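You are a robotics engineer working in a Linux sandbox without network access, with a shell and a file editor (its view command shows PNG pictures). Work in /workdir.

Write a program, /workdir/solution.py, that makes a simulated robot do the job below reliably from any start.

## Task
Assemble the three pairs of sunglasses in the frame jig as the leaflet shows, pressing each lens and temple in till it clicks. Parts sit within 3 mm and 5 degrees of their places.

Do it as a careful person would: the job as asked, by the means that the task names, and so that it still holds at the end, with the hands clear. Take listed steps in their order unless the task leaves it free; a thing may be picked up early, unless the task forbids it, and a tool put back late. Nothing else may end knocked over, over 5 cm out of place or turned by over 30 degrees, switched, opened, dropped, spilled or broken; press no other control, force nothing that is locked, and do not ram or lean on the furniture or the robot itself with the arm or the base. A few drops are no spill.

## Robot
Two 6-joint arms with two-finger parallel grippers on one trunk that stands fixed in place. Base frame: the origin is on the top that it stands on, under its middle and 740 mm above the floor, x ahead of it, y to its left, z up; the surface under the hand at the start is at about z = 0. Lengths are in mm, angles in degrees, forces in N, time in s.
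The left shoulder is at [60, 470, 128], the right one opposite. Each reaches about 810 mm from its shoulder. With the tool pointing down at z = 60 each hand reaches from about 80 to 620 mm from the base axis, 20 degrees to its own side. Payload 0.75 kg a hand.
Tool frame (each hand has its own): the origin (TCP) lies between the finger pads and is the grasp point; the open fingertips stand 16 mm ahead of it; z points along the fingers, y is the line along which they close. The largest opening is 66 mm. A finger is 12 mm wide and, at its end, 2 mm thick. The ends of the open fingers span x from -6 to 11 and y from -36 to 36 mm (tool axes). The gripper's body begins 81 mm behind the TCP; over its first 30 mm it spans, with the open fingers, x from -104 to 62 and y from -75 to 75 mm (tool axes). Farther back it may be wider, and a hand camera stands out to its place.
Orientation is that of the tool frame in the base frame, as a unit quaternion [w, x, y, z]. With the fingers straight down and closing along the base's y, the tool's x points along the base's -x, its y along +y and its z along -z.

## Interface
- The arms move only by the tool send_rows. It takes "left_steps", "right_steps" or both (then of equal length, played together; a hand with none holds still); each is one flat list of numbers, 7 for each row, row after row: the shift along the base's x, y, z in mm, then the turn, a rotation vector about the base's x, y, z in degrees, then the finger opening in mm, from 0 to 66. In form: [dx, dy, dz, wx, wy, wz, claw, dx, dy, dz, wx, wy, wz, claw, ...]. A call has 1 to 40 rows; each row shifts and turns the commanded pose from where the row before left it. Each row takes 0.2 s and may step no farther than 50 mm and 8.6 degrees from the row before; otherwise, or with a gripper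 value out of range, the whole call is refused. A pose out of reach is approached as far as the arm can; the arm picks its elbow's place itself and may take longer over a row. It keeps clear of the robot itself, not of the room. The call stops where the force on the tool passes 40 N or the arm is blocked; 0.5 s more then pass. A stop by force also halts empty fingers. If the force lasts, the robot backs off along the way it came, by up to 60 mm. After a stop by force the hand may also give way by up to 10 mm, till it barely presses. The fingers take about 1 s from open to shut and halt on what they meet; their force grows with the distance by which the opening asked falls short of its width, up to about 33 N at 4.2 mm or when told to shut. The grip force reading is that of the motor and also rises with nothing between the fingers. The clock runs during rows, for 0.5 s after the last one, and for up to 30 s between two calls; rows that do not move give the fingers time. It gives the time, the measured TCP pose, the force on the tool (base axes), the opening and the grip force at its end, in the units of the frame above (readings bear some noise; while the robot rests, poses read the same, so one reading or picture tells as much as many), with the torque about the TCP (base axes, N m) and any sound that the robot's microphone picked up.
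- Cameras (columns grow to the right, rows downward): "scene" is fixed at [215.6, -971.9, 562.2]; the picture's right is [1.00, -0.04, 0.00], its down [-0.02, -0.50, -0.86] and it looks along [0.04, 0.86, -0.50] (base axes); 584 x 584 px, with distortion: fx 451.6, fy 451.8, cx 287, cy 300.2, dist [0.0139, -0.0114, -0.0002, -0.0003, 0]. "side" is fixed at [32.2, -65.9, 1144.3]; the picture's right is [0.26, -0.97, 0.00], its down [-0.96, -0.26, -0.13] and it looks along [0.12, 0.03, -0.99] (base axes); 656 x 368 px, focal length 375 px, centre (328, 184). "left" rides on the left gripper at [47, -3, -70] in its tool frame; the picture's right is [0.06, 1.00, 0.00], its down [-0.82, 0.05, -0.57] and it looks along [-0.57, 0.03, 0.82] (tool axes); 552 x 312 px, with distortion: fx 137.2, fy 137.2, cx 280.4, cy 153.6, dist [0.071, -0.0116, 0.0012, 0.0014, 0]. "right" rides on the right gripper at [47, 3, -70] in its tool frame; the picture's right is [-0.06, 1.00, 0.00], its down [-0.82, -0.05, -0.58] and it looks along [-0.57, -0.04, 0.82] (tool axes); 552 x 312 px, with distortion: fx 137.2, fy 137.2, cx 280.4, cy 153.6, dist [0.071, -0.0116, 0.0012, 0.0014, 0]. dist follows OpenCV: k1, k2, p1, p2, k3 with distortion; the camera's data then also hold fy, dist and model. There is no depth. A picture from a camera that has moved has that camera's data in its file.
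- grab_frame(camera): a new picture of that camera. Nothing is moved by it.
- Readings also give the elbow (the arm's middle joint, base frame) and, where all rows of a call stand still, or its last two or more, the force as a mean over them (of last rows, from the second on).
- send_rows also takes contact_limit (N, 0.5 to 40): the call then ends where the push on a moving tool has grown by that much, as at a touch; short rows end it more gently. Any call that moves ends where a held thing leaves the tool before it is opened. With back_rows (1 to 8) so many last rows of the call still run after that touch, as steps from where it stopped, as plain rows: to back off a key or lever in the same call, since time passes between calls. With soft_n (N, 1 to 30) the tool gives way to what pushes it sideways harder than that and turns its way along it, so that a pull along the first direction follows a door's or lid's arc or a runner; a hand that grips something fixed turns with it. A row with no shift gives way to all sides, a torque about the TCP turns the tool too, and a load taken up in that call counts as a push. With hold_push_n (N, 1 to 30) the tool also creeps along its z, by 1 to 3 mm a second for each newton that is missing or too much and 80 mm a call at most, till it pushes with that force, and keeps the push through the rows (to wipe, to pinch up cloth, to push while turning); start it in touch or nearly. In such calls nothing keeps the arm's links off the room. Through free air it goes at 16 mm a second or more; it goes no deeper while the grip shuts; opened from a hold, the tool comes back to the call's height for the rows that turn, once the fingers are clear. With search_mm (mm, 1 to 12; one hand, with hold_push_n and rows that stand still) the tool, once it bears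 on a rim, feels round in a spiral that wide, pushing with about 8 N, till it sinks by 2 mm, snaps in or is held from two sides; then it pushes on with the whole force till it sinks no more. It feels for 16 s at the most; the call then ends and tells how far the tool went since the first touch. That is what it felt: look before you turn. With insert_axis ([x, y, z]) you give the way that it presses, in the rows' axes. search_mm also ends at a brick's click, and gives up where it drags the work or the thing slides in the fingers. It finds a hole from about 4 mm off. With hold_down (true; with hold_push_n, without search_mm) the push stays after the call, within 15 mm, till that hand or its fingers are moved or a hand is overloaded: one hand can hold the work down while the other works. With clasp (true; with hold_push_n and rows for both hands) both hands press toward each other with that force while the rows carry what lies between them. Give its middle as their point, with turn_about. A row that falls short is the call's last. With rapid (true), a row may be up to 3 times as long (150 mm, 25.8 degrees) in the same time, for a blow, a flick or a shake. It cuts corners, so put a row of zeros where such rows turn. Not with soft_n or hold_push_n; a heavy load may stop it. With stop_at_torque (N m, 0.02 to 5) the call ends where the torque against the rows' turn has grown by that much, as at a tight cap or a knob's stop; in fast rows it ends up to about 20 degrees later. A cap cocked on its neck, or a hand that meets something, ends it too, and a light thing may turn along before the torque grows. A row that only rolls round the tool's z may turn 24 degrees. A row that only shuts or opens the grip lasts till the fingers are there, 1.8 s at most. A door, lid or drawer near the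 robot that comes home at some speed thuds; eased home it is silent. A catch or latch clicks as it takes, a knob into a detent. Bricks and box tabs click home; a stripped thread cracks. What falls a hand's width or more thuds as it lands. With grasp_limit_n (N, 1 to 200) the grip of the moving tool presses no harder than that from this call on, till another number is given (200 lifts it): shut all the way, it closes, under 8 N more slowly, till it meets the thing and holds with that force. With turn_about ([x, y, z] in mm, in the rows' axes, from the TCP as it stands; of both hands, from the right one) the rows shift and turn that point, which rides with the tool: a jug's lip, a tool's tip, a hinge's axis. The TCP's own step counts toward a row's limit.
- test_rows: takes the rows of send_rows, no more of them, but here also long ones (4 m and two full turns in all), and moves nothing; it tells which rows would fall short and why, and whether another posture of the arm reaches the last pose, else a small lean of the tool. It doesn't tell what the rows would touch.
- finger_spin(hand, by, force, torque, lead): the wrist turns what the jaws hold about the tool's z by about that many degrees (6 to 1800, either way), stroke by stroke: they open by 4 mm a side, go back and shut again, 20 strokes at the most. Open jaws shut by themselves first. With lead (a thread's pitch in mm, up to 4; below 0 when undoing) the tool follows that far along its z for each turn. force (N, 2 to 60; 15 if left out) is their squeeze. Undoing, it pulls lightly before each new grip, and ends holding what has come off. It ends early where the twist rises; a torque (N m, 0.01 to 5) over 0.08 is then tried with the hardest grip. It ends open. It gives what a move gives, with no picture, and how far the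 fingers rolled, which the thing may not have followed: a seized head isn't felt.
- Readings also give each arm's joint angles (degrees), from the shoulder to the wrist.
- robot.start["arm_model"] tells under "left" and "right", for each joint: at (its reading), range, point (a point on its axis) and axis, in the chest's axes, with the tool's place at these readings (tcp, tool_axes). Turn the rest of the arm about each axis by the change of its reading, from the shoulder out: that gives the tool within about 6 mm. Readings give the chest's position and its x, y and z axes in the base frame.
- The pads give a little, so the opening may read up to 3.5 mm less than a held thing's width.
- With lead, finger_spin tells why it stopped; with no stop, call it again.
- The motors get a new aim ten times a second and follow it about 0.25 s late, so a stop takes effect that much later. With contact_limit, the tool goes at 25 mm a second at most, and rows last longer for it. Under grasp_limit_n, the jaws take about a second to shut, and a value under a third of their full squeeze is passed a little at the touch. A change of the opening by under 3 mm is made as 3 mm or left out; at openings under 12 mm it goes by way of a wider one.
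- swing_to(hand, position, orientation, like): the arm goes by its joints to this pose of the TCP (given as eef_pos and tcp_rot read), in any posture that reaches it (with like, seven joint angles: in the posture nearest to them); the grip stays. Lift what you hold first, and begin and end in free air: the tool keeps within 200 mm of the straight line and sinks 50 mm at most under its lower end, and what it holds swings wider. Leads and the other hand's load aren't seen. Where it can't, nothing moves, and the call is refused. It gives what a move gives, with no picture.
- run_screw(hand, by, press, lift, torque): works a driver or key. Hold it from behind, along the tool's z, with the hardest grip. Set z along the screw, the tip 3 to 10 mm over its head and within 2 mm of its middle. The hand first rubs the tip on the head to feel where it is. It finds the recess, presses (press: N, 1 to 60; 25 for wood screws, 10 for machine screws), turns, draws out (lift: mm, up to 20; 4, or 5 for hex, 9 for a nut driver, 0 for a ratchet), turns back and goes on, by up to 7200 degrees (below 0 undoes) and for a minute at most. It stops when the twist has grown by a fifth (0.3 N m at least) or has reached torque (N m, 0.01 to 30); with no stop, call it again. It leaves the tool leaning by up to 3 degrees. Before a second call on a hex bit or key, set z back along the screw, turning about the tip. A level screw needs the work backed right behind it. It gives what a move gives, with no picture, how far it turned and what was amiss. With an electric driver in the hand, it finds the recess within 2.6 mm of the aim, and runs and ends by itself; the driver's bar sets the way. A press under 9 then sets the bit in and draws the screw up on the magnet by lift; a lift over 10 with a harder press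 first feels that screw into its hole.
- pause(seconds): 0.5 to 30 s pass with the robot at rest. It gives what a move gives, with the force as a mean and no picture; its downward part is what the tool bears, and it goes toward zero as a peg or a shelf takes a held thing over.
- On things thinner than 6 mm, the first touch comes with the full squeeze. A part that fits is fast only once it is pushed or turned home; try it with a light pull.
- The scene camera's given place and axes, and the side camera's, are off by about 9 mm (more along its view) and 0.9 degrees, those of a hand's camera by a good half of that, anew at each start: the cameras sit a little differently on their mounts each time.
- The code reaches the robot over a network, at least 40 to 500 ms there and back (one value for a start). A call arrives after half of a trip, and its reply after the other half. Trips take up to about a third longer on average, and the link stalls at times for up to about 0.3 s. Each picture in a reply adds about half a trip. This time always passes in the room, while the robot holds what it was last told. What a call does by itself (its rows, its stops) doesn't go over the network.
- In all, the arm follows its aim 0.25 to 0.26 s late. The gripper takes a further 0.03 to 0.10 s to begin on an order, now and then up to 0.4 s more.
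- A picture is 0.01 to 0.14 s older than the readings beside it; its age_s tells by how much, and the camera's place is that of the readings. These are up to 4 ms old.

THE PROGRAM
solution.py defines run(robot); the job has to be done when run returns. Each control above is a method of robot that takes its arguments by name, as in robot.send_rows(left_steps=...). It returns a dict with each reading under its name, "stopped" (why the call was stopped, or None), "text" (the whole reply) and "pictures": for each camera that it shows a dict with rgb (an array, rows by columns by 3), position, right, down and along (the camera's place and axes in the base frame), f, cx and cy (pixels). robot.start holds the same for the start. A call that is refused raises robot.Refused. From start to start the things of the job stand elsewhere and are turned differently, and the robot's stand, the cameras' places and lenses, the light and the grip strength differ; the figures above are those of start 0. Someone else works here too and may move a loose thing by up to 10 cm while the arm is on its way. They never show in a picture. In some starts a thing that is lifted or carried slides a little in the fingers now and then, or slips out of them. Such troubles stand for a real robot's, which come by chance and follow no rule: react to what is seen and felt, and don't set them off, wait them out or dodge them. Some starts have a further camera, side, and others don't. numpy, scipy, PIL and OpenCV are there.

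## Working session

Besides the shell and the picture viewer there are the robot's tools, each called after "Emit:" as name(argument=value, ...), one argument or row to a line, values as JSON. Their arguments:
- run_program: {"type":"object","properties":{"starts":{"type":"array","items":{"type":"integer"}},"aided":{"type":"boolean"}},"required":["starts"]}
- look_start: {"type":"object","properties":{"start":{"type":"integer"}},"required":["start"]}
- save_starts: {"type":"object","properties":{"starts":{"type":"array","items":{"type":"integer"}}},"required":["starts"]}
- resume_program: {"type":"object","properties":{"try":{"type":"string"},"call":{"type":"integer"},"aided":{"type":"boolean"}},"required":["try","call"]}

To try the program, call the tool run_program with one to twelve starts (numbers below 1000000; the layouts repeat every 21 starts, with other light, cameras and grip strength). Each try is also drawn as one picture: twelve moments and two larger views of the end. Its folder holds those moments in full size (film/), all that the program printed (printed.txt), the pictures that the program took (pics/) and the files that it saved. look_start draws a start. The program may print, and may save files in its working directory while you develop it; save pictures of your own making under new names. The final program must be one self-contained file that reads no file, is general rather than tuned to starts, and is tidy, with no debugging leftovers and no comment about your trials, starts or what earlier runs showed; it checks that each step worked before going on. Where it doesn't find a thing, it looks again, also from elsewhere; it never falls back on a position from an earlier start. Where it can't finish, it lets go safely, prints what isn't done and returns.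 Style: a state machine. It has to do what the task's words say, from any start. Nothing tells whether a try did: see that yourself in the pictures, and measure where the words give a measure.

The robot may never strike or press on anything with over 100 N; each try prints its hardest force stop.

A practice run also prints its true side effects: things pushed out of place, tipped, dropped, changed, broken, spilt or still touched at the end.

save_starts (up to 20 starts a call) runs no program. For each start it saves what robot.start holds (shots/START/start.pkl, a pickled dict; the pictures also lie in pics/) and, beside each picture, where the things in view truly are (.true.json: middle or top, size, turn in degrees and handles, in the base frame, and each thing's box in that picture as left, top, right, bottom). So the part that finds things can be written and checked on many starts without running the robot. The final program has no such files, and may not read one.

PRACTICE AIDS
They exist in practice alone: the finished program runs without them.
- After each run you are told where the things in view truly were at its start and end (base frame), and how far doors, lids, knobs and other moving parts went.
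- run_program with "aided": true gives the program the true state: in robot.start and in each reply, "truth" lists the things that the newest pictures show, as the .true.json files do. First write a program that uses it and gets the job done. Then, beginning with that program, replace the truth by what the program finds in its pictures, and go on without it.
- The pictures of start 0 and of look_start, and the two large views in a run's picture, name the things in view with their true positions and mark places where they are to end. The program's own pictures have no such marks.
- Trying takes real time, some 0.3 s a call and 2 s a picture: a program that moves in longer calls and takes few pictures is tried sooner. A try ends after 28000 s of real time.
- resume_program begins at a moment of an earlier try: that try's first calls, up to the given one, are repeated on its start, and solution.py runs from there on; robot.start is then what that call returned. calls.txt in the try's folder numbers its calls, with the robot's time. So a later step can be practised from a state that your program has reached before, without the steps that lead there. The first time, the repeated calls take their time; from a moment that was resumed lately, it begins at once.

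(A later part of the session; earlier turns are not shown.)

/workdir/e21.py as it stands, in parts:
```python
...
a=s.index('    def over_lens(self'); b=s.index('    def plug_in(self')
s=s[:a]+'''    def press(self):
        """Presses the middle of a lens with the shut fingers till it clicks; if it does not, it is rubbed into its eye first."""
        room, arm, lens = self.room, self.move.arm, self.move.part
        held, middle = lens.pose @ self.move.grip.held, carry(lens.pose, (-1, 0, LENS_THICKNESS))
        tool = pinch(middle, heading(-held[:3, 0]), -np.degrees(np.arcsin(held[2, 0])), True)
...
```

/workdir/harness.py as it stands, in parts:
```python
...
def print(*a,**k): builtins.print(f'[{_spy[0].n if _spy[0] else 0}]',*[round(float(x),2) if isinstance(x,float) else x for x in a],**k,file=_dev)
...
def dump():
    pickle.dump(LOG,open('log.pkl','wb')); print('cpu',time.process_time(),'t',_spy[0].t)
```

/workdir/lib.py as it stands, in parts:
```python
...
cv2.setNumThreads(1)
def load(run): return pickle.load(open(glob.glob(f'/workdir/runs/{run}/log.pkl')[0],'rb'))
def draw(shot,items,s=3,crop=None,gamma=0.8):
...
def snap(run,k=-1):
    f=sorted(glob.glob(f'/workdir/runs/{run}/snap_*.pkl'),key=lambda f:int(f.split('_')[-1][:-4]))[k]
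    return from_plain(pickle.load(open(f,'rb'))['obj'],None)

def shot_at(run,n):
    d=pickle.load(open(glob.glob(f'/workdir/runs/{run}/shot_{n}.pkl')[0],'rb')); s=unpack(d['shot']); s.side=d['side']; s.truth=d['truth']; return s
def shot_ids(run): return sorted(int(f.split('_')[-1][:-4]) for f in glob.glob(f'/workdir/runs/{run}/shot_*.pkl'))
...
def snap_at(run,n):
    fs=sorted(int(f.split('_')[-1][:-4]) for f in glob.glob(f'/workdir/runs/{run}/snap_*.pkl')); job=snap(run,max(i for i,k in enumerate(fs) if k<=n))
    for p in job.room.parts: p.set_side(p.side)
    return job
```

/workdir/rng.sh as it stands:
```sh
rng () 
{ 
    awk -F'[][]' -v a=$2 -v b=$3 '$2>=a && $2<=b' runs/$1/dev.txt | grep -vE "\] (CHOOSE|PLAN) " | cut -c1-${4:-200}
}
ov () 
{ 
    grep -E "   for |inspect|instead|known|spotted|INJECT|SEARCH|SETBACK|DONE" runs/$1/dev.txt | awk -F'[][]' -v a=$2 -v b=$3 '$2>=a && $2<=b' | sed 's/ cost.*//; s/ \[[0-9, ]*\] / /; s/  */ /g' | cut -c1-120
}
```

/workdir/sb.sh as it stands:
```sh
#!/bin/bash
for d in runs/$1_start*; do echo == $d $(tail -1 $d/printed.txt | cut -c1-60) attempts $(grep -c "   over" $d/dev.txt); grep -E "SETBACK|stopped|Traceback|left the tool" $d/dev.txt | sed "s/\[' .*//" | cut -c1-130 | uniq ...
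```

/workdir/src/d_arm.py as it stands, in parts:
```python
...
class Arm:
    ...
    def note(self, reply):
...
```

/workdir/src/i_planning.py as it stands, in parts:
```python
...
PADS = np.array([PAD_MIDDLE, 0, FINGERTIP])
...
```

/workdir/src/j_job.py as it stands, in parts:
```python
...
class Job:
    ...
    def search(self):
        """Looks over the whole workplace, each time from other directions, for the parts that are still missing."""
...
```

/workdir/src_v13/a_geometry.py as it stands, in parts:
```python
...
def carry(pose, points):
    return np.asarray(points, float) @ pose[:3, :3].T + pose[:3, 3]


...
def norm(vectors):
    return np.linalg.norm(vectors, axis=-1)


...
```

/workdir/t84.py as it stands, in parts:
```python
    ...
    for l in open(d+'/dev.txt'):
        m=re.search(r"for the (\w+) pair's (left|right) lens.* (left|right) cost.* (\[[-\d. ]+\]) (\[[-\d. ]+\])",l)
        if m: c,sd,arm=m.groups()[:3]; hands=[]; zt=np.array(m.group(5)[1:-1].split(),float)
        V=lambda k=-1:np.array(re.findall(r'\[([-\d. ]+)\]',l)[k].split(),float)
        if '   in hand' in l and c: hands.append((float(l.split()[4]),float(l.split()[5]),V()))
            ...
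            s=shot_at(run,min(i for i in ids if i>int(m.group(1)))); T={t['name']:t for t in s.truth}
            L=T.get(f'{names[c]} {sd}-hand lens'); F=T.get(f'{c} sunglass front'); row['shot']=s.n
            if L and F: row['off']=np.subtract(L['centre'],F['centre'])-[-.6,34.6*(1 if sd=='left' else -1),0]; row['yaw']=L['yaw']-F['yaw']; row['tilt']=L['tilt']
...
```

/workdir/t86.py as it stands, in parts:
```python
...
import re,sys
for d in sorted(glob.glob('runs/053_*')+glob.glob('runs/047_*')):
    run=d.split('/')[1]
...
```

Emit:
run_program(
  starts=[105,106,107,108,109,110,111,112,113,114],
  aided=true,
)

```text
start 105: the program ran to its end; ended at 2764 s after 1532 calls; force stops 4, the hardest at 40 N; side effects: none; picture: runs/056_start105/film.png
truly, at the start (base frame, mm): black sunglass front middle [256.0, 337.0, 16.0], turned 17.0 degrees; brown sunglass front middle [348.0, -28.0, 22.0], turned 28.0 degrees; red sunglass front middle [319.0, 95.0, 24.0], turned -21.0 degrees; green left-hand lens middle [430.0, -143.0, 25.0], turned -90.0 degrees; green right-hand lens middle [430.0, -217.0, 25.0], turned -90.0 degrees; orange left-hand lens middle [278.0, -143.0, 25.0], turned -90.0 degrees; orange right-hand lens middle [278.0, -217.0, 25.0], turned -90.0 degrees; grey left-hand lens middle [354.0, -143.0, 25.0], turned -90.0 degrees; grey right-hand lens middle [354.0, -217.0, 25.0], turned -90.0 degrees; black left-hand plug-in temple middle [110.0, -263.0, 4.0], turned -69.0 degrees; black right-hand plug-in temple middle [515.0, -427.0, 3.0], turned -87.0 degrees; brown left-hand plug-in temple middle [589.0, -312.0, 4.0], turned -61.0 degrees; brown right-hand plug-in temple middle [192.0, -120.0, 3.0], turned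 -80.0 degrees; red left-hand plug-in temple middle [267.0, -455.0, 4.0], turned -86.0 degrees; red right-hand plug-in temple middle [486.0, -351.0, 4.0], turned -19.0 degrees; lens rest middle [355.0, -180.0, 12.0], turned -90.0 degrees
truly, at the end (base frame, mm): black sunglass front middle [275.0, 19.0, 18.0], turned -90.0 degrees; brown sunglass front middle [356.0, 20.0, 18.0], turned -90.0 degrees; red sunglass front middle [435.0, 20.0, 18.0], turned -90.0 degrees; green left-hand lens middle [274.0, 54.0, 15.0], turned -90.0 degrees; green right-hand lens middle [274.0, -15.0, 15.0], turned -91.0 degrees; orange left-hand lens middle [682.0, 440.0, 2.0], turned 87.0 degrees; orange right-hand lens middle [355.0, -14.0, 15.0], turned -90.0 degrees; grey left-hand lens middle [434.0, 55.0, 15.0], turned -90.0 degrees; grey right-hand lens middle [434.0, -14.0, 15.0], turned -90.0 degrees; black left-hand plug-in temple middle [110.0, -263.0, 4.0], turned -69.0 degrees; black right-hand plug-in temple middle [515.0, -427.0, 3.0], turned -87.0 degrees; brown left-hand plug-in temple middle [589.0, -312.0, 4.0], turned -61.0 degrees; brown right-hand plug-in temple middle [192.0, -120.0, 3.0], turned -80.0 degrees; red left-hand plug-in temple middle [267.0, -455.0, 4.0], turned -86.0 degrees; red right-hand plug-in temple middle [486.0, -351.0, 4.0], turned -19.0 degrees; temple holder middle [375.0, -322.0, 17.0], turned -90.0 degrees
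filled 8 setbacks 12 t 2764.0

start 106: the program ran to its end; ended at 2169 s after 1387 calls; force stops 4, the hardest at 40 N; side effects: none; picture: runs/056_start106/film.png
truly, at the start (base frame, mm): black sunglass front middle [201.0, 43.0, 6.0], turned -98.0 degrees; brown sunglass front middle [230.0, 237.0, 10.0], turned 113.0 degrees; red sunglass front middle [322.0, 81.0, 21.0], turned -89.0 degrees; green left-hand lens middle [430.0, -193.0, 25.0], turned -90.0 degrees; green right-hand lens middle [430.0, -267.0, 25.0], turned -90.0 degrees; orange left-hand lens middle [278.0, -193.0, 25.0], turned -90.0 degrees; orange right-hand lens middle [278.0, -267.0, 25.0], turned -90.0 degrees; grey left-hand lens middle [354.0, -193.0, 25.0], turned -90.0 degrees; grey right-hand lens middle [354.0, -267.0, 25.0], turned -90.0 degrees; black left-hand plug-in temple middle [289.0, -459.0, 4.0], turned 37.0 degrees; black right-hand plug-in temple middle [606.0, -361.0, 3.0], turned 133.0 degrees; brown left-hand plug-in temple middle [220.0, -390.0, 4.0], turned 110.0 degrees; brown right-hand plug-in temple middle [283.0, -482.0, 2.0], turned -93.0 degrees; red left-hand plug-in temple middle [231.0, -100.0, 7.0], turned -68.0 degrees; red right-hand plug-in temple middle [94.0, -134.0, 3.0], turned -56.0 degrees; cotton mop middle [415.0, 440.0, 9.0], turned -90.0 degrees
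truly, at the end (base frame, mm): black sunglass front middle [275.0, -30.0, 18.0], turned -90.0 degrees; brown sunglass front middle [355.0, -30.0, 18.0], turned -90.0 degrees; red sunglass front middle [436.0, -29.0, 18.0], turned -90.0 degrees; green left-hand lens middle [274.0, 5.0, 15.0], turned -90.0 degrees; green right-hand lens middle [274.0, -65.0, 15.0], turned -91.0 degrees; orange left-hand lens middle [354.0, 8.0, 17.0], turned -90.0 degrees; orange right-hand lens middle [354.0, -65.0, 15.0], turned -91.0 degrees; grey left-hand lens middle [435.0, 5.0, 15.0], turned -90.0 degrees; grey right-hand lens middle [435.0, -64.0, 15.0], turned -90.0 degrees; black left-hand plug-in temple middle [289.0, -459.0, 4.0], turned 37.0 degrees; black right-hand plug-in temple middle [606.0, -361.0, 3.0], turned 133.0 degrees; brown left-hand plug-in temple middle [220.0, -390.0, 4.0], turned 110.0 degrees; brown right-hand plug-in temple middle [283.0, -482.0, 2.0], turned -93.0 degrees; red left-hand plug-in temple middle [231.0, -100.0, 7.0], turned -69.0 degrees; red right-hand plug-in temple middle [94.0, -134.0, 3.0], turned -56.0 degrees; temple holder middle [375.0, -372.0, 17.0], turned -90.0 degrees
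filled 8 setbacks 20 t 2168.8

start 107: the program ran to its end; ended at 3055 s after 2057 calls; force stops 6, the hardest at 40 N; side effects: none; picture: runs/056_start107/film.png
truly, at the start (base frame, mm): black sunglass front middle [339.0, 246.0, 24.0], turned 82.0 degrees; brown sunglass front middle [469.0, 316.0, 16.0], turned 171.0 degrees; red sunglass front middle [376.0, -41.0, 23.0], turned -165.0 degrees; green left-hand lens middle [430.0, -143.0, 25.0], turned -90.0 degrees; green right-hand lens middle [430.0, -217.0, 25.0], turned -90.0 degrees; orange left-hand lens middle [278.0, -143.0, 25.0], turned -90.0 degrees; orange right-hand lens middle [278.0, -217.0, 25.0], turned -90.0 degrees; grey left-hand lens middle [354.0, -143.0, 25.0], turned -90.0 degrees; grey right-hand lens middle [354.0, -217.0, 25.0], turned -90.0 degrees; black left-hand plug-in temple middle [352.0, -419.0, 3.0], turned 145.0 degrees; black right-hand plug-in temple middle [311.0, -377.0, 3.0], turned -112.0 degrees; brown left-hand plug-in temple middle [515.0, -276.0, 4.0], turned -60.0 degrees; brown right-hand plug-in temple middle [222.0, -85.0, 3.0], turned 177.0 degrees; red left-hand plug-in temple middle [609.0, -347.0, 4.0], turned -68.0 degrees; red right-hand plug-in temple middle [164.0, -319.0, 3.0], turned -150.0 degrees; temple holder middle [375.0, -322.0, 17.0], turned -90.0 degrees
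truly, at the end (base frame, mm): black sunglass front middle [276.0, 20.0, 18.0], turned -90.0 degrees; brown sunglass front middle [355.0, 20.0, 18.0], turned -90.0 degrees; red sunglass front middle [436.0, 19.0, 18.0], turned -90.0 degrees; green left-hand lens middle [275.0, 58.0, 17.0], turned -90.0 degrees; green right-hand lens middle [275.0, -15.0, 15.0], turned -89.0 degrees; orange left-hand lens middle [354.0, 55.0, 15.0], turned -90.0 degrees; orange right-hand lens middle [354.0, -14.0, 15.0], turned -89.0 degrees; grey left-hand lens middle [486.0, 57.0, 11.0], turned -116.0 degrees; grey right-hand lens middle [435.0, 54.0, 15.0], turned 90.0 degrees; black left-hand plug-in temple middle [352.0, -419.0, 3.0], turned 145.0 degrees; black right-hand plug-in temple middle [311.0, -377.0, 3.0], turned -112.0 degrees; brown left-hand plug-in temple middle [515.0, -276.0, 4.0], turned -60.0 degrees; brown right-hand plug-in temple middle [222.0, -85.0, 3.0], turned 177.0 degrees; red left-hand plug-in temple middle [609.0, -347.0, 4.0], turned -68.0 degrees; red right-hand plug-in temple middle [164.0, -319.0, 3.0], turned -150.0 degrees; temple holder middle [375.0, -322.0, 17.0], turned -90.0 degrees
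filled 6 setbacks 20 t 3054.9

start 108: the program ran to its end; ended at 2010 s after 1371 calls; force stops 7, the hardest at 40 N; side effects: none; picture: runs/056_start108/film.png
truly, at the start (base frame, mm): black sunglass front middle [311.0, -17.0, 18.0], turned 175.0 degrees; brown sunglass front middle [328.0, 274.0, 23.0], turned -180.0 degrees; red sunglass front middle [293.0, 81.0, 24.0], turned 179.0 degrees; green left-hand lens middle [397.0, -138.0, 25.0], turned -85.0 degrees; green right-hand lens middle [404.0, -211.0, 25.0], turned -85.0 degrees; orange left-hand lens middle [246.0, -151.0, 25.0], turned -85.0 degrees; orange right-hand lens middle [253.0, -225.0, 25.0], turned -85.0 degrees; grey left-hand lens middle [322.0, -145.0, 25.0], turned -85.0 degrees; grey right-hand lens middle [328.0, -218.0, 25.0], turned -85.0 degrees; black left-hand plug-in temple middle [156.0, -301.0, 4.0], turned 64.0 degrees; black right-hand plug-in temple middle [413.0, -449.0, 3.0], turned 115.0 degrees; brown left-hand plug-in temple middle [552.0, -243.0, 4.0], turned -117.0 degrees; brown right-hand plug-in temple middle [393.0, -455.0, 12.0], turned 124.0 degrees; red left-hand plug-in temple middle [585.0, -316.0, 4.0], turned -30.0 degrees; red right-hand plug-in temple middle [552.0, -384.0, 3.0], turned 179.0 degrees; lens rest middle [326.0, -181.0, 12.0], turned -85.0 degrees
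truly, at the end (base frame, mm): black sunglass front middle [276.0, 20.0, 18.0], turned -90.0 degrees; brown sunglass front middle [355.0, 20.0, 18.0], turned -90.0 degrees; red sunglass front middle [436.0, 21.0, 18.0], turned -90.0 degrees; green left-hand lens middle [275.0, 55.0, 15.0], turned -90.0 degrees; green right-hand lens middle [275.0, -15.0, 15.0], turned -90.0 degrees; orange left-hand lens middle [355.0, 55.0, 15.0], turned -90.0 degrees; orange right-hand lens middle [355.0, -14.0, 15.0], turned -89.0 degrees; grey left-hand lens middle [435.0, 55.0, 15.0], turned -90.0 degrees; grey right-hand lens middle [435.0, -17.0, 17.0], turned -90.0 degrees; black left-hand plug-in temple middle [156.0, -301.0, 4.0], turned 64.0 degrees; black right-hand plug-in temple middle [413.0, -449.0, 3.0], turned 115.0 degrees; brown left-hand plug-in temple middle [552.0, -243.0, 4.0], turned -117.0 degrees; brown right-hand plug-in temple middle [393.0, -455.0, 12.0], turned 124.0 degrees; red left-hand plug-in temple middle [585.0, -316.0, 4.0], turned -30.0 degrees; red right-hand plug-in temple middle [552.0, -384.0, 3.0], turned 179.0 degrees; temple holder middle [375.0, -322.0, 17.0], turned -90.0 degrees
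filled 8 setbacks 20 t 2009.8

start 109: the program ran to its end; ended at 1069 s after 626 calls; force stops 0; side effects: none; picture: runs/056_start109/film.png
truly, at the start (base frame, mm): black sunglass front middle [331.0, 19.0, 18.0], turned -156.0 degrees; brown sunglass front middle [352.0, 169.0, 23.0], turned 139.0 degrees; red sunglass front middle [112.0, 248.0, 15.0], turned 152.0 degrees; green left-hand lens middle [430.0, -143.0, 25.0], turned -90.0 degrees; green right-hand lens middle [430.0, -217.0, 25.0], turned -90.0 degrees; orange left-hand lens middle [278.0, -143.0, 25.0], turned -90.0 degrees; orange right-hand lens middle [278.0, -217.0, 25.0], turned -90.0 degrees; grey left-hand lens middle [354.0, -143.0, 25.0], turned -90.0 degrees; grey right-hand lens middle [354.0, -217.0, 25.0], turned -90.0 degrees; black left-hand plug-in temple middle [547.0, -368.0, 4.0], turned 100.0 degrees; black right-hand plug-in temple middle [346.0, -448.0, 3.0], turned -85.0 degrees; brown left-hand plug-in temple middle [129.0, -111.0, 4.0], turned -60.0 degrees; brown right-hand plug-in temple middle [209.0, -317.0, 3.0], turned -45.0 degrees; red left-hand plug-in temple middle [111.0, -290.0, 4.0], turned 72.0 degrees; red right-hand plug-in temple middle [192.0, -365.0, 3.0], turned 150.0 degrees; cotton mop middle [415.0, 490.0, 9.0], turned -90.0 degrees
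truly, at the end (base frame, mm): black sunglass front middle [276.0, 20.0, 18.0], turned -90.0 degrees; brown sunglass front middle [355.0, 20.0, 18.0], turned -90.0 degrees; red sunglass front middle [435.0, 19.0, 18.0], turned -90.0 degrees; green left-hand lens middle [275.0, 54.0, 15.0], turned -91.0 degrees; green right-hand lens middle [275.0, -15.0, 15.0], turned -90.0 degrees; orange left-hand lens middle [354.0, 55.0, 15.0], turned -90.0 degrees; orange right-hand lens middle [355.0, -14.0, 15.0], turned -91.0 degrees; grey left-hand lens middle [434.0, 54.0, 15.0], turned -90.0 degrees; grey right-hand lens middle [434.0, -15.0, 15.0], turned -90.0 degrees; black left-hand plug-in temple middle [547.0, -368.0, 4.0], turned 100.0 degrees; black right-hand plug-in temple middle [346.0, -448.0, 3.0], turned -85.0 degrees; brown left-hand plug-in temple middle [129.0, -111.0, 4.0], turned -60.0 degrees; brown right-hand plug-in temple middle [209.0, -317.0, 3.0], turned -45.0 degrees; red left-hand plug-in temple middle [111.0, -290.0, 4.0], turned 72.0 degrees; red right-hand plug-in temple middle [192.0, -365.0, 3.0], turned 150.0 degrees; new felt wheel middle [305.0, 540.0, 10.0], turned -90.0 degrees
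filled 9 setbacks 1 t 1069.3

start 110: the program ran to its end; ended at 807 s after 494 calls; force stops 0; side effects: none; picture: runs/056_start110/film.png
truly, at the start (base frame, mm): black sunglass front middle [331.0, 372.0, 19.0], turned 114.0 degrees; brown sunglass front middle [182.0, 87.0, 13.0], turned -161.0 degrees; red sunglass front middle [235.0, 339.0, 21.0], turned 125.0 degrees; green left-hand lens middle [427.0, -148.0, 25.0], turned -90.0 degrees; green right-hand lens middle [427.0, -221.0, 25.0], turned -90.0 degrees; orange left-hand lens middle [275.0, -148.0, 25.0], turned -90.0 degrees; orange right-hand lens middle [275.0, -222.0, 25.0], turned -90.0 degrees; grey left-hand lens middle [351.0, -148.0, 25.0], turned -90.0 degrees; grey right-hand lens middle [351.0, -221.0, 25.0], turned -90.0 degrees; black left-hand plug-in temple middle [568.0, -267.0, 4.0], turned -78.0 degrees; black right-hand plug-in temple middle [268.0, -391.0, 3.0], turned 67.0 degrees; brown left-hand plug-in temple middle [195.0, -121.0, 4.0], turned -38.0 degrees; brown right-hand plug-in temple middle [477.0, -401.0, 3.0], turned -112.0 degrees; red left-hand plug-in temple middle [105.0, -278.0, 4.0], turned -89.0 degrees; red right-hand plug-in temple middle [278.0, -445.0, 5.0], turned 122.0 degrees; lens rest middle [352.0, -185.0, 12.0], turned -90.0 degrees
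truly, at the end (base frame, mm): black sunglass front middle [275.0, 20.0, 18.0], turned -90.0 degrees; brown sunglass front middle [356.0, 21.0, 18.0], turned -90.0 degrees; red sunglass front middle [435.0, 19.0, 18.0], turned -90.0 degrees; green left-hand lens middle [274.0, 55.0, 15.0], turned -90.0 degrees; green right-hand lens middle [274.0, -14.0, 15.0], turned -90.0 degrees; orange left-hand lens middle [355.0, 55.0, 15.0], turned -90.0 degrees; orange right-hand lens middle [355.0, -14.0, 15.0], turned -90.0 degrees; grey left-hand lens middle [434.0, 54.0, 15.0], turned -90.0 degrees; grey right-hand lens middle [434.0, -15.0, 15.0], turned -90.0 degrees; black left-hand plug-in temple middle [568.0, -267.0, 4.0], turned -78.0 degrees; black right-hand plug-in temple middle [268.0, -391.0, 3.0], turned 67.0 degrees; brown left-hand plug-in temple middle [195.0, -121.0, 4.0], turned -38.0 degrees; brown right-hand plug-in temple middle [477.0, -401.0, 3.0], turned -112.0 degrees; red left-hand plug-in temple middle [105.0, -278.0, 4.0], turned -89.0 degrees; red right-hand plug-in temple middle [278.0, -445.0, 5.0], turned 122.0 degrees; temple holder middle [375.0, -322.0, 17.0], turned -90.0 degrees
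filled 9 setbacks 0 t 806.6

start 111: the program ran to its end; ended at 1042 s after 560 calls; force stops 1, the hardest at 40 N; side effects: none; picture: runs/056_start111/film.png
truly, at the start (base frame, mm): black sunglass front middle [376.0, 14.0, 18.0], turned 58.0 degrees; brown sunglass front middle [363.0, 322.0, 23.0], turned 101.0 degrees; red sunglass front middle [202.0, 273.0, 6.0], turned 121.0 degrees; green left-hand lens middle [430.0, -143.0, 25.0], turned -90.0 degrees; green right-hand lens middle [430.0, -217.0, 25.0], turned -90.0 degrees; orange left-hand lens middle [278.0, -143.0, 25.0], turned -90.0 degrees; orange right-hand lens middle [278.0, -217.0, 25.0], turned -90.0 degrees; grey left-hand lens middle [354.0, -143.0, 25.0], turned -90.0 degrees; grey right-hand lens middle [354.0, -217.0, 25.0], turned -90.0 degrees; black left-hand plug-in temple middle [170.0, -191.0, 4.0], turned 175.0 degrees; black right-hand plug-in temple middle [454.0, -418.0, 3.0], turned -148.0 degrees; brown left-hand plug-in temple middle [282.0, -417.0, 5.0], turned 9.0 degrees; brown right-hand plug-in temple middle [520.0, -269.0, 2.0], turned 30.0 degrees; red left-hand plug-in temple middle [539.0, -265.0, 5.0], turned -29.0 degrees; red right-hand plug-in temple middle [205.0, -348.0, 5.0], turned 64.0 degrees; temple holder middle [375.0, -322.0, 17.0], turned -90.0 degrees
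truly, at the end (base frame, mm): black sunglass front middle [275.0, 20.0, 18.0], turned -90.0 degrees; brown sunglass front middle [355.0, 20.0, 18.0], turned -90.0 degrees; red sunglass front middle [435.0, 19.0, 18.0], turned -90.0 degrees; green left-hand lens middle [274.0, 54.0, 15.0], turned -90.0 degrees; green right-hand lens middle [274.0, -15.0, 15.0], turned -90.0 degrees; orange left-hand lens middle [355.0, 55.0, 15.0], turned -90.0 degrees; orange right-hand lens middle [354.0, -14.0, 15.0], turned -89.0 degrees; grey left-hand lens middle [434.0, 54.0, 15.0], turned -90.0 degrees; grey right-hand lens middle [434.0, -15.0, 15.0], turned -90.0 degrees; black left-hand plug-in temple middle [170.0, -191.0, 4.0], turned 175.0 degrees; black right-hand plug-in temple middle [454.0, -418.0, 3.0], turned -148.0 degrees; brown left-hand plug-in temple middle [282.0, -417.0, 5.0], turned 9.0 degrees; brown right-hand plug-in temple middle [520.0, -269.0, 2.0], turned 30.0 degrees; red left-hand plug-in temple middle [539.0, -265.0, 5.0], turned -30.0 degrees; red right-hand plug-in temple middle [205.0, -348.0, 5.0], turned 64.0 degrees; temple holder middle [375.0, -322.0, 17.0], turned -90.0 degrees
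filled 9 setbacks 0 t 1041.9

start 112: the program ran to its end; ended at 982 s after 583 calls; force stops 0; side effects: none; picture: runs/056_start112/film.png
truly, at the start (base frame, mm): black sunglass front middle [320.0, 26.0, 18.0], turned 41.0 degrees; brown sunglass front middle [430.0, 201.0, 24.0], turned 114.0 degrees; red sunglass front middle [208.0, 217.0, 15.0], turned -30.0 degrees; green left-hand lens middle [419.0, -127.0, 25.0], turned -90.0 degrees; green right-hand lens middle [419.0, -201.0, 25.0], turned -90.0 degrees; orange left-hand lens middle [267.0, -127.0, 25.0], turned -90.0 degrees; orange right-hand lens middle [267.0, -201.0, 25.0], turned -90.0 degrees; grey left-hand lens middle [343.0, -127.0, 25.0], turned -90.0 degrees; grey right-hand lens middle [343.0, -201.0, 25.0], turned -90.0 degrees; black left-hand plug-in temple middle [515.0, -259.0, 4.0], turned 166.0 degrees; black right-hand plug-in temple middle [436.0, -417.0, 3.0], turned 38.0 degrees; brown left-hand plug-in temple middle [195.0, -76.0, 8.0], turned -58.0 degrees; brown right-hand plug-in temple middle [541.0, -322.0, 4.0], turned 177.0 degrees; red left-hand plug-in temple middle [212.0, -417.0, 4.0], turned -175.0 degrees; red right-hand plug-in temple middle [113.0, -227.0, 3.0], turned 2.0 degrees; sunglasses leaflet middle [598.0, 25.0, 133.0], turned -90.0 degrees
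truly, at the end (base frame, mm): black sunglass front middle [276.0, 20.0, 18.0], turned -90.0 degrees; brown sunglass front middle [356.0, 20.0, 18.0], turned -90.0 degrees; red sunglass front middle [435.0, 19.0, 18.0], turned -90.0 degrees; green left-hand lens middle [275.0, 55.0, 15.0], turned -90.0 degrees; green right-hand lens middle [275.0, -15.0, 15.0], turned -90.0 degrees; orange left-hand lens middle [355.0, 55.0, 15.0], turned -90.0 degrees; orange right-hand lens middle [355.0, -15.0, 15.0], turned -89.0 degrees; grey left-hand lens middle [434.0, 54.0, 15.0], turned -90.0 degrees; grey right-hand lens middle [434.0, -15.0, 15.0], turned -90.0 degrees; black left-hand plug-in temple middle [515.0, -259.0, 4.0], turned 166.0 degrees; black right-hand plug-in temple middle [436.0, -417.0, 3.0], turned 38.0 degrees; brown left-hand plug-in temple middle [192.0, -77.0, 8.0], turned 169.0 degrees; brown right-hand plug-in temple middle [541.0, -322.0, 4.0], turned 177.0 degrees; red left-hand plug-in temple middle [212.0, -417.0, 4.0], turned -175.0 degrees; red right-hand plug-in temple middle [113.0, -227.0, 3.0], turned 2.0 degrees; temple holder middle [375.0, -322.0, 17.0], turned -90.0 degrees
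filled 9 setbacks 9 t 982.2

start 113: the program ran to its end; ended at 833 s after 523 calls; force stops 0; side effects: none; picture: runs/056_start113/film.png
truly, at the start (base frame, mm): black sunglass front middle [202.0, 19.0, 13.0], turned 75.0 degrees; brown sunglass front middle [371.0, 183.0, 12.0], turned 176.0 degrees; red sunglass front middle [397.0, 66.0, 22.0], turned -172.0 degrees; green left-hand lens middle [386.0, -135.0, 25.0], turned -92.0 degrees; green right-hand lens middle [384.0, -209.0, 25.0], turned -92.0 degrees; orange left-hand lens middle [234.0, -131.0, 25.0], turned -92.0 degrees; orange right-hand lens middle [232.0, -204.0, 25.0], turned -92.0 degrees; grey left-hand lens middle [310.0, -133.0, 25.0], turned -92.0 degrees; grey right-hand lens middle [308.0, -207.0, 25.0], turned -92.0 degrees; black left-hand plug-in temple middle [492.0, -336.0, 6.0], turned 115.0 degrees; black right-hand plug-in temple middle [494.0, -269.0, 3.0], turned -15.0 degrees; brown left-hand plug-in temple middle [392.0, -422.0, 4.0], turned -105.0 degrees; brown right-hand plug-in temple middle [366.0, -308.0, 38.0], turned 53.0 degrees; red left-hand plug-in temple middle [199.0, -368.0, 4.0], turned 27.0 degrees; red right-hand plug-in temple middle [456.0, -367.0, 2.0], turned 159.0 degrees; lens rest middle [309.0, -170.0, 12.0], turned -92.0 degrees
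truly, at the end (base frame, mm): black sunglass front middle [276.0, 19.0, 18.0], turned -90.0 degrees; brown sunglass front middle [356.0, 20.0, 18.0], turned -90.0 degrees; red sunglass front middle [435.0, 20.0, 18.0], turned -90.0 degrees; green left-hand lens middle [275.0, 54.0, 15.0], turned -89.0 degrees; green right-hand lens middle [275.0, -15.0, 15.0], turned -89.0 degrees; orange left-hand lens middle [355.0, 55.0, 15.0], turned -90.0 degrees; orange right-hand lens middle [355.0, -15.0, 15.0], turned -90.0 degrees; grey left-hand lens middle [434.0, 54.0, 15.0], turned -90.0 degrees; grey right-hand lens middle [434.0, -15.0, 15.0], turned -90.0 degrees; black left-hand plug-in temple middle [492.0, -336.0, 6.0], turned 115.0 degrees; black right-hand plug-in temple middle [494.0, -269.0, 3.0], turned -15.0 degrees; brown left-hand plug-in temple middle [392.0, -422.0, 4.0], turned -105.0 degrees; brown right-hand plug-in temple middle [366.0, -308.0, 38.0], turned 53.0 degrees; red left-hand plug-in temple middle [199.0, -368.0, 4.0], turned 27.0 degrees; red right-hand plug-in temple middle [456.0, -367.0, 2.0], turned 159.0 degrees; temple holder middle [375.0, -322.0, 17.0], turned -90.0 degrees
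filled 9 setbacks 0 t 832.8

start 114: the program ran to its end; ended at 1410 s after 778 calls; force stops 1, the hardest at 40 N; side effects: none; picture: runs/056_start114/film.png
truly, at the start (base frame, mm): black sunglass front middle [345.0, 27.0, 18.0], turned -28.0 degrees; brown sunglass front middle [415.0, 268.0, 24.0], turned -101.0 degrees; red sunglass front middle [312.0, 332.0, 24.0], turned -168.0 degrees; green left-hand lens middle [430.0, -143.0, 25.0], turned -90.0 degrees; green right-hand lens middle [430.0, -217.0, 25.0], turned -90.0 degrees; orange left-hand lens middle [278.0, -143.0, 25.0], turned -90.0 degrees; orange right-hand lens middle [278.0, -217.0, 25.0], turned -90.0 degrees; grey left-hand lens middle [354.0, -143.0, 25.0], turned -90.0 degrees; grey right-hand lens middle [354.0, -217.0, 25.0], turned -90.0 degrees; black left-hand plug-in temple middle [568.0, -283.0, 4.0], turned -167.0 degrees; black right-hand plug-in temple middle [512.0, -176.0, 3.0], turned 151.0 degrees; brown left-hand plug-in temple middle [481.0, -72.0, 4.0], turned 144.0 degrees; brown right-hand plug-in temple middle [166.0, -153.0, 3.0], turned 28.0 degrees; red left-hand plug-in temple middle [257.0, -421.0, 4.0], turned -152.0 degrees; red right-hand plug-in temple middle [192.0, -295.0, 3.0], turned 82.0 degrees; temple holder middle [375.0, -322.0, 17.0], turned -90.0 degrees
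truly, at the end (base frame, mm): black sunglass front middle [276.0, 20.0, 18.0], turned -90.0 degrees; brown sunglass front middle [356.0, 21.0, 18.0], turned -90.0 degrees; red sunglass front middle [435.0, 19.0, 18.0], turned -90.0 degrees; green left-hand lens middle [275.0, 55.0, 15.0], turned -90.0 degrees; green right-hand lens middle [275.0, -14.0, 15.0], turned -90.0 degrees; orange left-hand lens middle [355.0, 55.0, 15.0], turned -90.0 degrees; orange right-hand lens middle [355.0, -14.0, 15.0], turned -90.0 degrees; grey left-hand lens middle [434.0, 54.0, 15.0], turned -90.0 degrees; grey right-hand lens middle [434.0, -15.0, 15.0], turned -90.0 degrees; black left-hand plug-in temple middle [568.0, -283.0, 4.0], turned -167.0 degrees; black right-hand plug-in temple middle [512.0, -176.0, 3.0], turned 151.0 degrees; brown left-hand plug-in temple middle [481.0, -72.0, 4.0], turned 144.0 degrees; brown right-hand plug-in temple middle [166.0, -153.0, 3.0], turned 28.0 degrees; red left-hand plug-in temple middle [257.0, -421.0, 4.0], turned -152.0 degrees; red right-hand plug-in temple middle [192.0, -295.0, 3.0], turned 82.0 degrees; temple holder middle [375.0, -322.0, 17.0], turned -90.0 degrees
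filled 9 setbacks 1 t 1409.5
```

```bash
cd /workdir && ./sb.sh 056 | cut -c1-120 | head -110
```

```text
== runs/056_start105 filled 8 setbacks 12 t 2764.0 attempts 0
1 [368]    >> t=681.4 stopped in row 3 (right hand): the force on the tool passed its limit at 40 N (the readings are fr
1 [420]    >> t=745.8 stopped in row 2 (right hand): the force on the tool passed its limit at 40 N (the readings are fr
1 [423] SETBACK a lens does not click 
2 [444] SETBACK the fingers did not get hold of a lens 
1 [574]    >> t=1064.4 stopped in row 3 (right hand): the force on the tool passed its limit at 40 N (the readings are f
1 [654]    >> t=1163.5 stopped in row 3 (right hand): the force on the tool passed its limit at 40 N (the readings are f
1 [657] SETBACK a lens does not click 
1 [698]    >> t=1246.8 stopped in row 1 (left hand): the held thing left the tool; the commanded pose is now the measure
1 [698] SETBACK the left arm was stopped on its way 
1 [951] SETBACK a lens has missed its eye 
1 [1075] SETBACK a lens is no longer where it was 
1 [1097] SETBACK the fingers did not get hold of a lens 
1 [1109] SETBACK the red pair's left lens cannot be gripped 
1 [1201] SETBACK the fingers did not get hold of a lens 
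1 [1264]    >> t=2242.9 stopped in row 3 (left hand): the held thing left the tool; the commanded pose is now the measur
1 [1264] SETBACK the left arm was stopped on its way 
1 [1323] SETBACK the brown pair's left lens cannot be gripped 
1 [1532] Setbacks on the way: a lens does not click; the fingers did not get hold of a lens; the fingers did not get hol
== runs/056_start106 filled 8 setbacks 20 t 2168.8 attempts 0
1 [238] SETBACK the fingers did not get hold of a front 
1 [316]    >> t=554.7 heard: snap|stopped in row 3 (right hand): the force on the tool passed its limit at 40 N (the rea
1 [411]    >> t=668.3 stopped in row 3 (right hand): the force on the tool passed its limit at 40 N (the readings are fr
1 [466] SETBACK a lens does not click 
1 [484] SETBACK the fingers did not get hold of a lens 
1 [508]    >> t=810.4 stopped in row 5 (left hand): the held thing left the tool; the commanded pose is now the measured
1 [508] SETBACK the left arm was stopped on its way 
1 [549] SETBACK the fingers did not get hold of a lens 
1 [753] SETBACK the right arm cannot be steered finely enough 
1 [924]    >> t=1349.5 stopped in row 3 (right hand): the force on the tool passed its limit at 40 N (the readings are f
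1 [927] SETBACK a lens does not click 
1 [1037]    >> t=1505.2 stopped in row 2 (right hand): the force on the tool passed its limit at 40 N (the readings are 
1 [1037] SETBACK the right arm was stopped on its way 
2 [1069] SETBACK the fingers did not get hold of a lens 
1 [1117]    >> t=1643.7 stopped in row 3 (left hand): the held thing left the tool; the commanded pose is now the measur
2 [1120] SETBACK the fingers did not get hold of a lens 
1 [1171] SETBACK a lens has slipped from the fingers 
4 [1205] SETBACK the fingers did not get hold of a lens 
1 [1328]    >> t=2058.0 stopped in row 5 (left hand): the held thing left the tool; the commanded pose is now the measur
1 [1328] SETBACK the left arm was stopped on its way 
2 [1359] SETBACK the fingers did not get hold of a lens 
1 [1387] Setbacks on the way: the fingers did not get hold of a front; a lens does not click; the fingers did not get ho
== runs/056_start107 filled 6 setbacks 20 t 3054.9 attempts 0
1 [298]    >> t=505.4 stopped in row 3 (right hand): the force on the tool passed its limit at 40 N (the readings are fr
1 [381] SETBACK a lens has missed its eye 
1 [685]    >> t=1011.9 stopped in row 3 (right hand): the force on the tool passed its limit at 40 N (the readings are f
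1 [688] SETBACK a lens does not click 
1 [883]    >> t=1259.8 stopped in row 3 (right hand): the force on the tool passed its limit at 40 N (the readings are f
1 [936]    >> t=1314.3 stopped in row 3 (right hand): the force on the tool passed its limit at 40 N (the readings are f
1 [939] SETBACK a lens does not click 
2 [958] SETBACK the fingers did not get hold of a lens 
1 [1142]    >> t=1611.8 stopped in row 3 (left hand): the force on the tool passed its limit at 40 N (the readings are f
2 [1145] SETBACK a lens does not click 
2 [1487] SETBACK the fingers did not get hold of a lens 
1 [1530] SETBACK the front is not seen in its seat 
1 [1594] SETBACK a lens is no longer where it was 
1 [1618]    >> t=2302.1 stopped in row 3 (left hand): the held thing left the tool; the commanded pose is now the measur
2 [1621] SETBACK the fingers did not get hold of a lens 
1 [1712] SETBACK the red pair's right lens cannot be gripped 
1 [1796] SETBACK the left arm cannot be steered finely enough 
1 [1824] SETBACK the fingers did not get hold of a lens 
1 [1939]    >> t=2810.9 stopped in row 2 (right hand): the force on the tool passed its limit at 40 N (the readings are 
1 [1942] SETBACK a lens does not click 
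3 [1988] SETBACK the fingers did not get hold of a lens 
== runs/056_start108 filled 8 setbacks 20 t 2009.8 attempts 0
1 [303]    >> t=514.3 stopped in row 3 (right hand): the force on the tool passed its limit at 40 N (the readings are fr
1 [340]    >> t=553.6 stopped in row 2 (right hand): the force on the tool passed its limit at 40 N (the readings are fr
1 [348]    >> t=563.4 stopped in row 2 (right hand): the force on the tool passed its limit at 40 N (the readings are fr
1 [348] SETBACK the right arm was stopped on its way 
1 [390]    >> t=615.4 stopped in row 3 (left hand): the force on the tool passed its limit at 40 N (the readings are fro
1 [446]    >> t=675.5 stopped in row 2 (left hand): the force on the tool passed its limit at 40 N (the readings are fro
1 [449] SETBACK a lens does not click 
1 [783]    >> t=1111.4 stopped in row 3 (right hand): the force on the tool passed its limit at 40 N (the readings are f
1 [786] SETBACK a lens does not click 
1 [828] SETBACK the fingers did not get hold of a lens 
1 [854] SETBACK a lens has slipped from the fingers 
1 [864] SETBACK the red pair's right lens cannot be gripped 
1 [1002]    >> t=1405.2 stopped in row 3 (right hand): the force on the tool passed its limit at 40 N (the readings are 
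1 [1005] SETBACK a lens does not click 
2 [1143] SETBACK the fingers did not get hold of a lens 
1 [1194] SETBACK a lens has slipped from the fingers 
1 [1244] SETBACK the fingers did not get hold of a lens 
1 [1256] SETBACK the red pair's right lens cannot be gripped 
1 [1284] SETBACK the fingers did not get hold of a lens 
4 [1296] SETBACK the red pair's right lens cannot be gripped 
1 [1347] SETBACK the fingers did not get hold of a lens 
2 [1357] SETBACK the red pair's right lens cannot be gripped 
1 [1371] Setbacks on the way: the right arm was stopped on its way; a lens does not click; a lens does not click; the fi
== runs/056_start109 filled 9 setbacks 1 t 1069.3 attempts 0
1 [496] SETBACK the right arm cannot be steered finely enough 
== runs/056_start110 filled 9 setbacks 0 t 806.6 attempts 0
== runs/056_start111 filled 9 setbacks 0 t 1041.9 attempts 0
1 [441]    >> t=857.0 stopped in row 3 (right hand): the force on the tool passed its limit at 40 N (the readings are fr
== runs/056_start112 filled 9 setbacks 9 t 982.2 attempts 0
8 [1] SETBACK 'NoneType' object is not subscriptable Traceback (most recent call last):
1 [381] SETBACK the fingers did not get hold of a lens 
== runs/056_start113 filled 9 setbacks 0 t 832.8 attempts 0
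== runs/056_start114 filled 9 setbacks 1 t 1409.5 attempts 0
1 [660]    >> t=1204.3 stopped in row 3 (right hand): the force on the tool passed its limit at 40 N (the readings are f
1 [719] SETBACK a lens does not click 
```

```bash
cd /workdir && sed -i "s#glob.glob('runs/047_\*')+glob.glob('runs/05\[2-9\]_\*')#[d for a in sys.argv[1:] for d in glob.glob('runs/'+a)]#" t84.py && python t84.py '056_start109' '056_start11*' 2>&1 | cut -c1-230
```

```text
('left', 'left', np.float64(-0.6)) 1 off [-1.4 -0.6 -1. ] [0. 0. 0.] tilt 0.0 laid [ 0.65 -0.41  2.13] fail 0
('left', 'right', np.float64(0.2)) 6 off [-0.4   0.23 -1.  ] [0.   0.37 0.  ] tilt 0.0 laid [0.17 0.05 1.49] fail 0
('left', 'right', np.float64(0.4)) 6 off [-0.57  0.4  -1.  ] [0.37 0.   0.  ] tilt 0.0 laid [0.4  0.39 2.35] fail 0
('left', 'right', np.float64(0.6)) 5 off [-0.2  0.2 -1. ] [0.4 0.4 0. ] tilt 0.0 laid [0.04 0.09 1.28] fail 0
('right', 'right', np.float64(-0.0)) 13 off [-0.63  0.45 -0.77] [1.05 1.46 0.58] tilt 1.6 laid [-0.11  0.02  2.11] fail 1
('right', 'right', np.float64(0.2)) 4 off [-0.9   0.85 -0.5 ] [1.5  1.09 0.87] tilt 3.5 laid [0.27 0.27 2.45] fail 0
('right', 'right', np.float64(0.4)) 2 off [ 0.1  0.1 -1. ] [0.5 0.5 0. ] tilt 0.0 laid [0.35 0.03 0.98] fail 0
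056 111 430 red right 0.21 laid [0.2 0.5 4.6] 1.21 off [-3.4  2.6  1. ] 0.0 14 F 16 [(0.99, 0.99, -0.3, 0.0, 0.5), (1.0, 1.0, 0.1, 0.0, 0.1)]
056 113 476 brown right -0.0 laid [-0.5  0.3  3.4] 0.95 off [-3.4 -2.4  1. ] 1.0 13 F 16 [(0.99, 0.99, -0.2, 0.1, 0.4), (0.97, 1.0, -0.1, 0.1, -0.6)]
056 114 615 black right 0.0 laid [-0.4 -0.6  3.5] 0.67 off [-2.4  4.6  0. ] 9.0 8 F 0 [(0.91, 0.84, 0.1, -0.6, -2.3), (1.0, 1.0, -0.5, -0.1, 0.3)]
```

```bash
cd /workdir && grep -A14 -m1 "NoneType" runs/056_start112/dev.txt | cut -c1-160; cat > t87.py <<'E'
from lib import *
import sys,re
for run,n in [('056_start111',430),('056_start113',476),('056_start114',615)]:
    L=[e for e in load(run) if n-9<=e['n']<n]; job=snap_at(run,n); a=job.room.arms[1]; print(run)
    P0=None
    for e in L:
        r=e['r']; a.note(r); P=carry(a.pose,PADS); P0=P if P0 is None else P0
        print(e['n'],len(e['kw'].get('right_steps',[]))//7,'claw',round(e['kw']['right_steps'][-1],1),'->',r['right_grip_width'],P-P0,r['right_force'],r.get('heard'))
E
python t87.py; . ./rng.sh; rng 056_start114 605 722 130 | grep -v "descend\| F " 
```

```text
[1] SETBACK 'NoneType' object is not subscriptable Traceback (most recent call last):
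  File "solution.py", line 1814, in run
    state = state()
  File "solution.py", line 1827, in prepare
    arm.anchor()
    ~~~~~~~~~~^^
  File "solution.py", line 736, in anchor
    self.hear(self.robot.swing_to(hand=self.side, position=goal[:3, 3].tolist(), orientation=[w, x, y, z],
    ~~~~~~~~~^^^^^^^^^^^^^^^^^^^^^^^^^^^^^^^^^^^^^^^^^^^^^^^^^^^^^^^^^^^^^^^^^^^^^^^^^^^^^^^^^^^^^^^^^^^^^
                                  like=self.reply[self.side + "_joint angles"]))
                                  ^^^^^^^^^^^^^^^^^^^^^^^^^^^^^^^^^^^^^^^^^^^^^^
  File "solution.py", line 688, in hear
    self.note(reply)
    ~~~~~~~~~^^^^^^^
  File "solution.py", line 683, in note
056_start111
421 2 claw 0.0 -> 34.9 [0. 0. 0.] [-1.0, -1.0, 2.0] None
422 2 claw 0.0 -> 34.9 [-0.23  0.28 -1.11] [-8.8, -10.3, 2.9] None
423 2 claw 0.0 -> 34.9 [-0.22  0.38 -1.11] [-11.7, -12.7, 1.6] None
424 2 claw 0.0 -> 34.9 [-0.13  0.45 -1.23] [-12.7, -14.2, 2.3] None
425 2 claw 0.0 -> 34.9 [-0.16  0.57 -1.24] [-11.7, -12.0, 2.9] None
426 1 claw 0.0 -> 34.9 [-0.37  0.44 -0.95] [-7.3, -7.1, -2.2] None
427 4 claw 38.2 -> 37.8 [-1.54  1.93 -0.48] [3.5, 3.5, 1.4] None
428 4 claw 42.8 -> 42.4 [-3.26  3.14 -0.48] [-0.3, 1.4, 1.8] None
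429 6 claw 42.8 -> 42.8 [-2.1   1.57 25.86] [-1.2, 0.1, -5.5] None
056_start113
467 6 claw 0.0 -> 34.8 [0. 0. 0.] [1.5, 0.3, -6.2] None
468 5 claw 0.0 -> 34.8 [  0.02   1.76 -16.36] [1.9, 2.8, 2.8] None
469 2 claw 0.0 -> 34.8 [ -0.14   0.95 -20.68] [-4.0, -6.5, 2.6] None
470 2 claw 0.0 -> 34.8 [  0.04   1.29 -20.78] [-4.6, -3.8, 7.5] None
471 2 claw 0.0 -> 34.8 [  0.13   1.39 -20.79] [-8.1, -9.6, 4.8] None
472 1 claw 0.0 -> 34.8 [  0.13   1.39 -20.68] [-0.7, -1.2, -0.2] None
473 4 claw 38.1 -> 37.8 [ -1.62   3.29 -21.01] [4.9, 9.9, 2.3] None
474 4 claw 42.8 -> 42.6 [ -3.81   4.16 -21.24] [-0.7, 3.1, 0.1] None
475 6 claw 42.8 -> 42.8 [-4.07  3.27  5.47] [-1.0, 0.9, -5.5] None
056_start114
606 2 claw 0.0 -> 34.9 [0. 0. 0.] [0.7, 0.5, 3.3] None
607 2 claw 0.0 -> 34.9 [ 0.39  0.1  -1.9 ] [0.0, -1.1, 2.2] None
608 2 claw 0.0 -> 34.9 [-0.12 -0.14 -3.1 ] [-1.8, -6.5, 4.7] None
609 2 claw 0.0 -> 34.9 [-0.02 -0.04 -3.2 ] [-2.6, -3.8, 6.2] None
610 2 claw 0.0 -> 34.9 [-0.02  0.06 -3.21] [-2.1, -4.4, 8.3] None
611 1 claw 0.0 -> 34.9 [-0.14 -0.03 -3.02] [-4.0, -7.5, -2.2] None
612 4 claw 38.2 -> 37.8 [-0.18  0.05 -2.42] [-2.3, -6.2, -2.0] None
613 4 claw 42.8 -> 42.8 [ 0.22  0.78 -1.92] [-3.2, -5.4, -2.6] None
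614 6 claw 42.8 -> 42.8 [ 2.75 -0.47 27.05] [0.2, -0.5, -6.7] None
[610]    sunk [ 0.41  0.64 -1.72]
[610]    laid [-0.41 -0.64  3.54 -0.34  0.25  0.23] 0.67
[614] PRESS t 1135.0 cpu 52.21
[637]    dragged 0 5 [1.29 8.11 1.13] [-6.7, -12.8, 1.4]
[645]    dragged 0 -6 [ 7.86 13.6   2.19] [-7.2, -12.4, -0.4]
[653]    dragged 0 0 [10.02 18.9   3.16] [-6.7, -13.2, -0.8]
[660]    >> t=1204.3 stopped in row 3 (right hand): the force on the tool passed its limit at 40 N (the readings are from after th
[676]    dragged 4 4 [2.97 5.23 0.64] [-2.7, -7.1, 1.5]
[684]    dragged -4 -4 [1.76 7.24 0.64] [-4.0, -8.5, 3.4]
[692]    dragged 4 -4 [2.75 8.34 0.53] [-6.1, -11.2, 2.9]
[700]    dragged -4 4 [-0.07 11.47  0.93] [-3.7, -6.1, -0.3]
[708]    dragged 0 0 [ 2.05 11.36  0.63] [-2.9, -3.2, 0.9]
[719] SETBACK a lens does not click ['  File "solution.py", line 1814, in run', '    state = state()']
[719] RECOVER t 1287.2 cpu 53.05
[721] INSPECT t 1290.8 cpu 53.07
```

```bash
cd /workdir && cat > t88.py <<'E'
from lib import *
import sys,re
rows=[]
names={'red':'grey','brown':'orange','black':'green'}
for d in sorted(glob.glob('runs/047_*')+glob.glob('runs/05[23]_*')+glob.glob('runs/056_start109')+glob.glob('runs/056_start11*')):
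    run=d.split('/')[1]
    if not os.path.exists(d+'/log.pkl'): continue
    LOG={e['n']:e for e in load(run)}; ids=shot_ids(run); job=snap(run); c=None
    for l in open(d+'/dev.txt'):
        m=re.search(r"for the (\w+) pair's (left|right) lens.* (left|right) cost",l)
        if m: c,sd,arm=m.groups()
        if '   laid' in l:
            n=int(l[1:l.index(']')]); V=np.array(re.findall(r'\[([-\d. ]+)\]',l)[-1].split(),float); a=job.room.arms[arm=='right']; P=[]
            if any(k not in LOG for k in range(n,n+5)): continue
            for k in range(n,n+5): a.note(LOG[k]['r']); P.append(carry(a.pose,PADS))
            s=shot_at(run,min(i for i in ids if i>n+4)); T={t['name']:t for t in s.truth}
            L=T.get(f'{names[c]} {sd}-hand lens'); F=T.get(f'{c} sunglass front')
            if L and F: rows.append(dict(run=run,n=n,c=c,sd=sd,laid=V,tips=float(l.split()[-1]),P=np.array(P)-P[0],off=np.subtract(L['centre'],F['centre'])-[-.6,34.6*(1 if sd=='left' else -1),0],tilt=L['tilt'],op=[LOG[k]['r'][arm+'_grip_width'] for k in (n,n+2,n+3)]))
pickle.dump(rows,open('v/rows2.pkl','wb'))
print(len(rows),'tips',np.percentile([r['tips'] for r in rows],[2,10,50,90,98]),'laid z',np.percentile([r['laid'][2] for r in rows],[2,10,50,90,98]))
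mv=np.array([norm(r['P'][3,:2]) for r in rows]); bad=np.array([r['tilt']>2 or norm(r['off'][:2])>2 for r in rows]); z=np.array([r['laid'][2] for r in rows])
for lo,hi in ((0,1),(1,2),(2,3),(3,9)): k=(mv>=lo)&(mv<hi); print('move',lo,hi,k.sum(),bad[k].sum())
for lo,hi in ((-3,1),(1,2),(2,3),(3,4),(4,9)): k=(z>=lo)&(z<hi); print('z',lo,hi,k.sum(),bad[k].sum())
for r,b in zip(rows,bad):
    if b: print(r['run'][:3],r['run'][9:],r['n'],r['sd'],'laid',r['laid'][:3].round(1),'open1',r['P'][2].round(1),'open2',r['P'][3].round(1),'up',r['P'][4,:2].round(1),'off',r['off'].round(1),r['tilt'],r['op'])
E
python t88.py
```

```text
160 tips [-0.23  0.19  0.96  1.33  1.45] laid z [0.05 0.83 2.02 3.78 5.11]
move 0 1 116 2
move 1 2 34 1
move 2 3 5 2
move 3 9 5 5
z -3 1 19 1
z 1 2 58 2
z 2 3 47 0
z 3 4 25 3
z 4 9 11 4
052 84 566 right laid [-0.2 -0.6  5.1] open1 [-1.1  1.1  0.3] open2 [-3.3  1.6  0.6] up [-2.   1.4] off [-1.4 -2.4  0. ] 7 [34.6, 37.4, 42.3]
052 86 311 left laid [0.2 0.4 1.9] open1 [-0.1 -0.1  0.5] open2 [-0.   0.1  1.2] up [-0.2  1. ] off [-1.4 -5.6  0. ] 8 [34.6, 37.8, 42.7]
052 91 507 left laid [-0.1  0.5  4. ] open1 [-1.4 -0.2  0.4] open2 [-1.9  0.2  0.7] up [-1.3 -0. ] off [-2.4 -1.6  1. ] 6 [34.7, 37.6, 42.7]
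053 87 350 left laid [-0.5  0.4  1.7] open1 [-1.3  1.4  0.3] open2 [-1.2  2.   0.3] up [-1.6  2.1] off [-0.4  4.4  0. ] 9 [34.8, 37.8, 42.6]
053 95 360 left laid [-0.2  0.6  3. ] open1 [-1.   0.8  0. ] open2 [-1.8  1.5  0.8] up [-1.5  1.6] off [-1.4  3.4  0. ] 10 [34.7, 37.8, 42.8]
053 95 794 right laid [-0.2 -0.4  5.9] open1 [-1.   2.9  0.5] open2 [-3.1  4.5  0.6] up [-0.3  5.3] off [-2.4 -0.4  1. ] 6 [34.7, 37.6, 42.5]
053 95 996 left laid [-0.2  0.6  0.5] open1 [-1.6 -1.2  0.4] open2 [-3.6 -1.6  0.3] up [-3.3 -1.6] off [-2.4  0.4  1. ] 6 [34.7, 37.8, 42.1]
056 111 425 right laid [0.2 0.5 4.6] open1 [-1.4  1.4  0.8] open2 [-3.1  2.6  0.8] up [-1.9  1. ] off [-3.4  2.6  1. ] 14 [34.9, 37.8, 42.4]
056 113 471 right laid [-0.5  0.3  3.4] open1 [-1.8  1.9 -0.2] open2 [-3.9  2.8 -0.5] up [-4.2  1.9] off [-3.4 -2.4  1. ] 13 [34.8, 37.8, 42.6]
056 114 610 right laid [-0.4 -0.6  3.5] open1 [-0.2 -0.   0.8] open2 [0.2 0.7 1.3] up [ 2.8 -0.5] off [-2.4  4.6  0. ] 8 [34.9, 37.8, 42.8]
```

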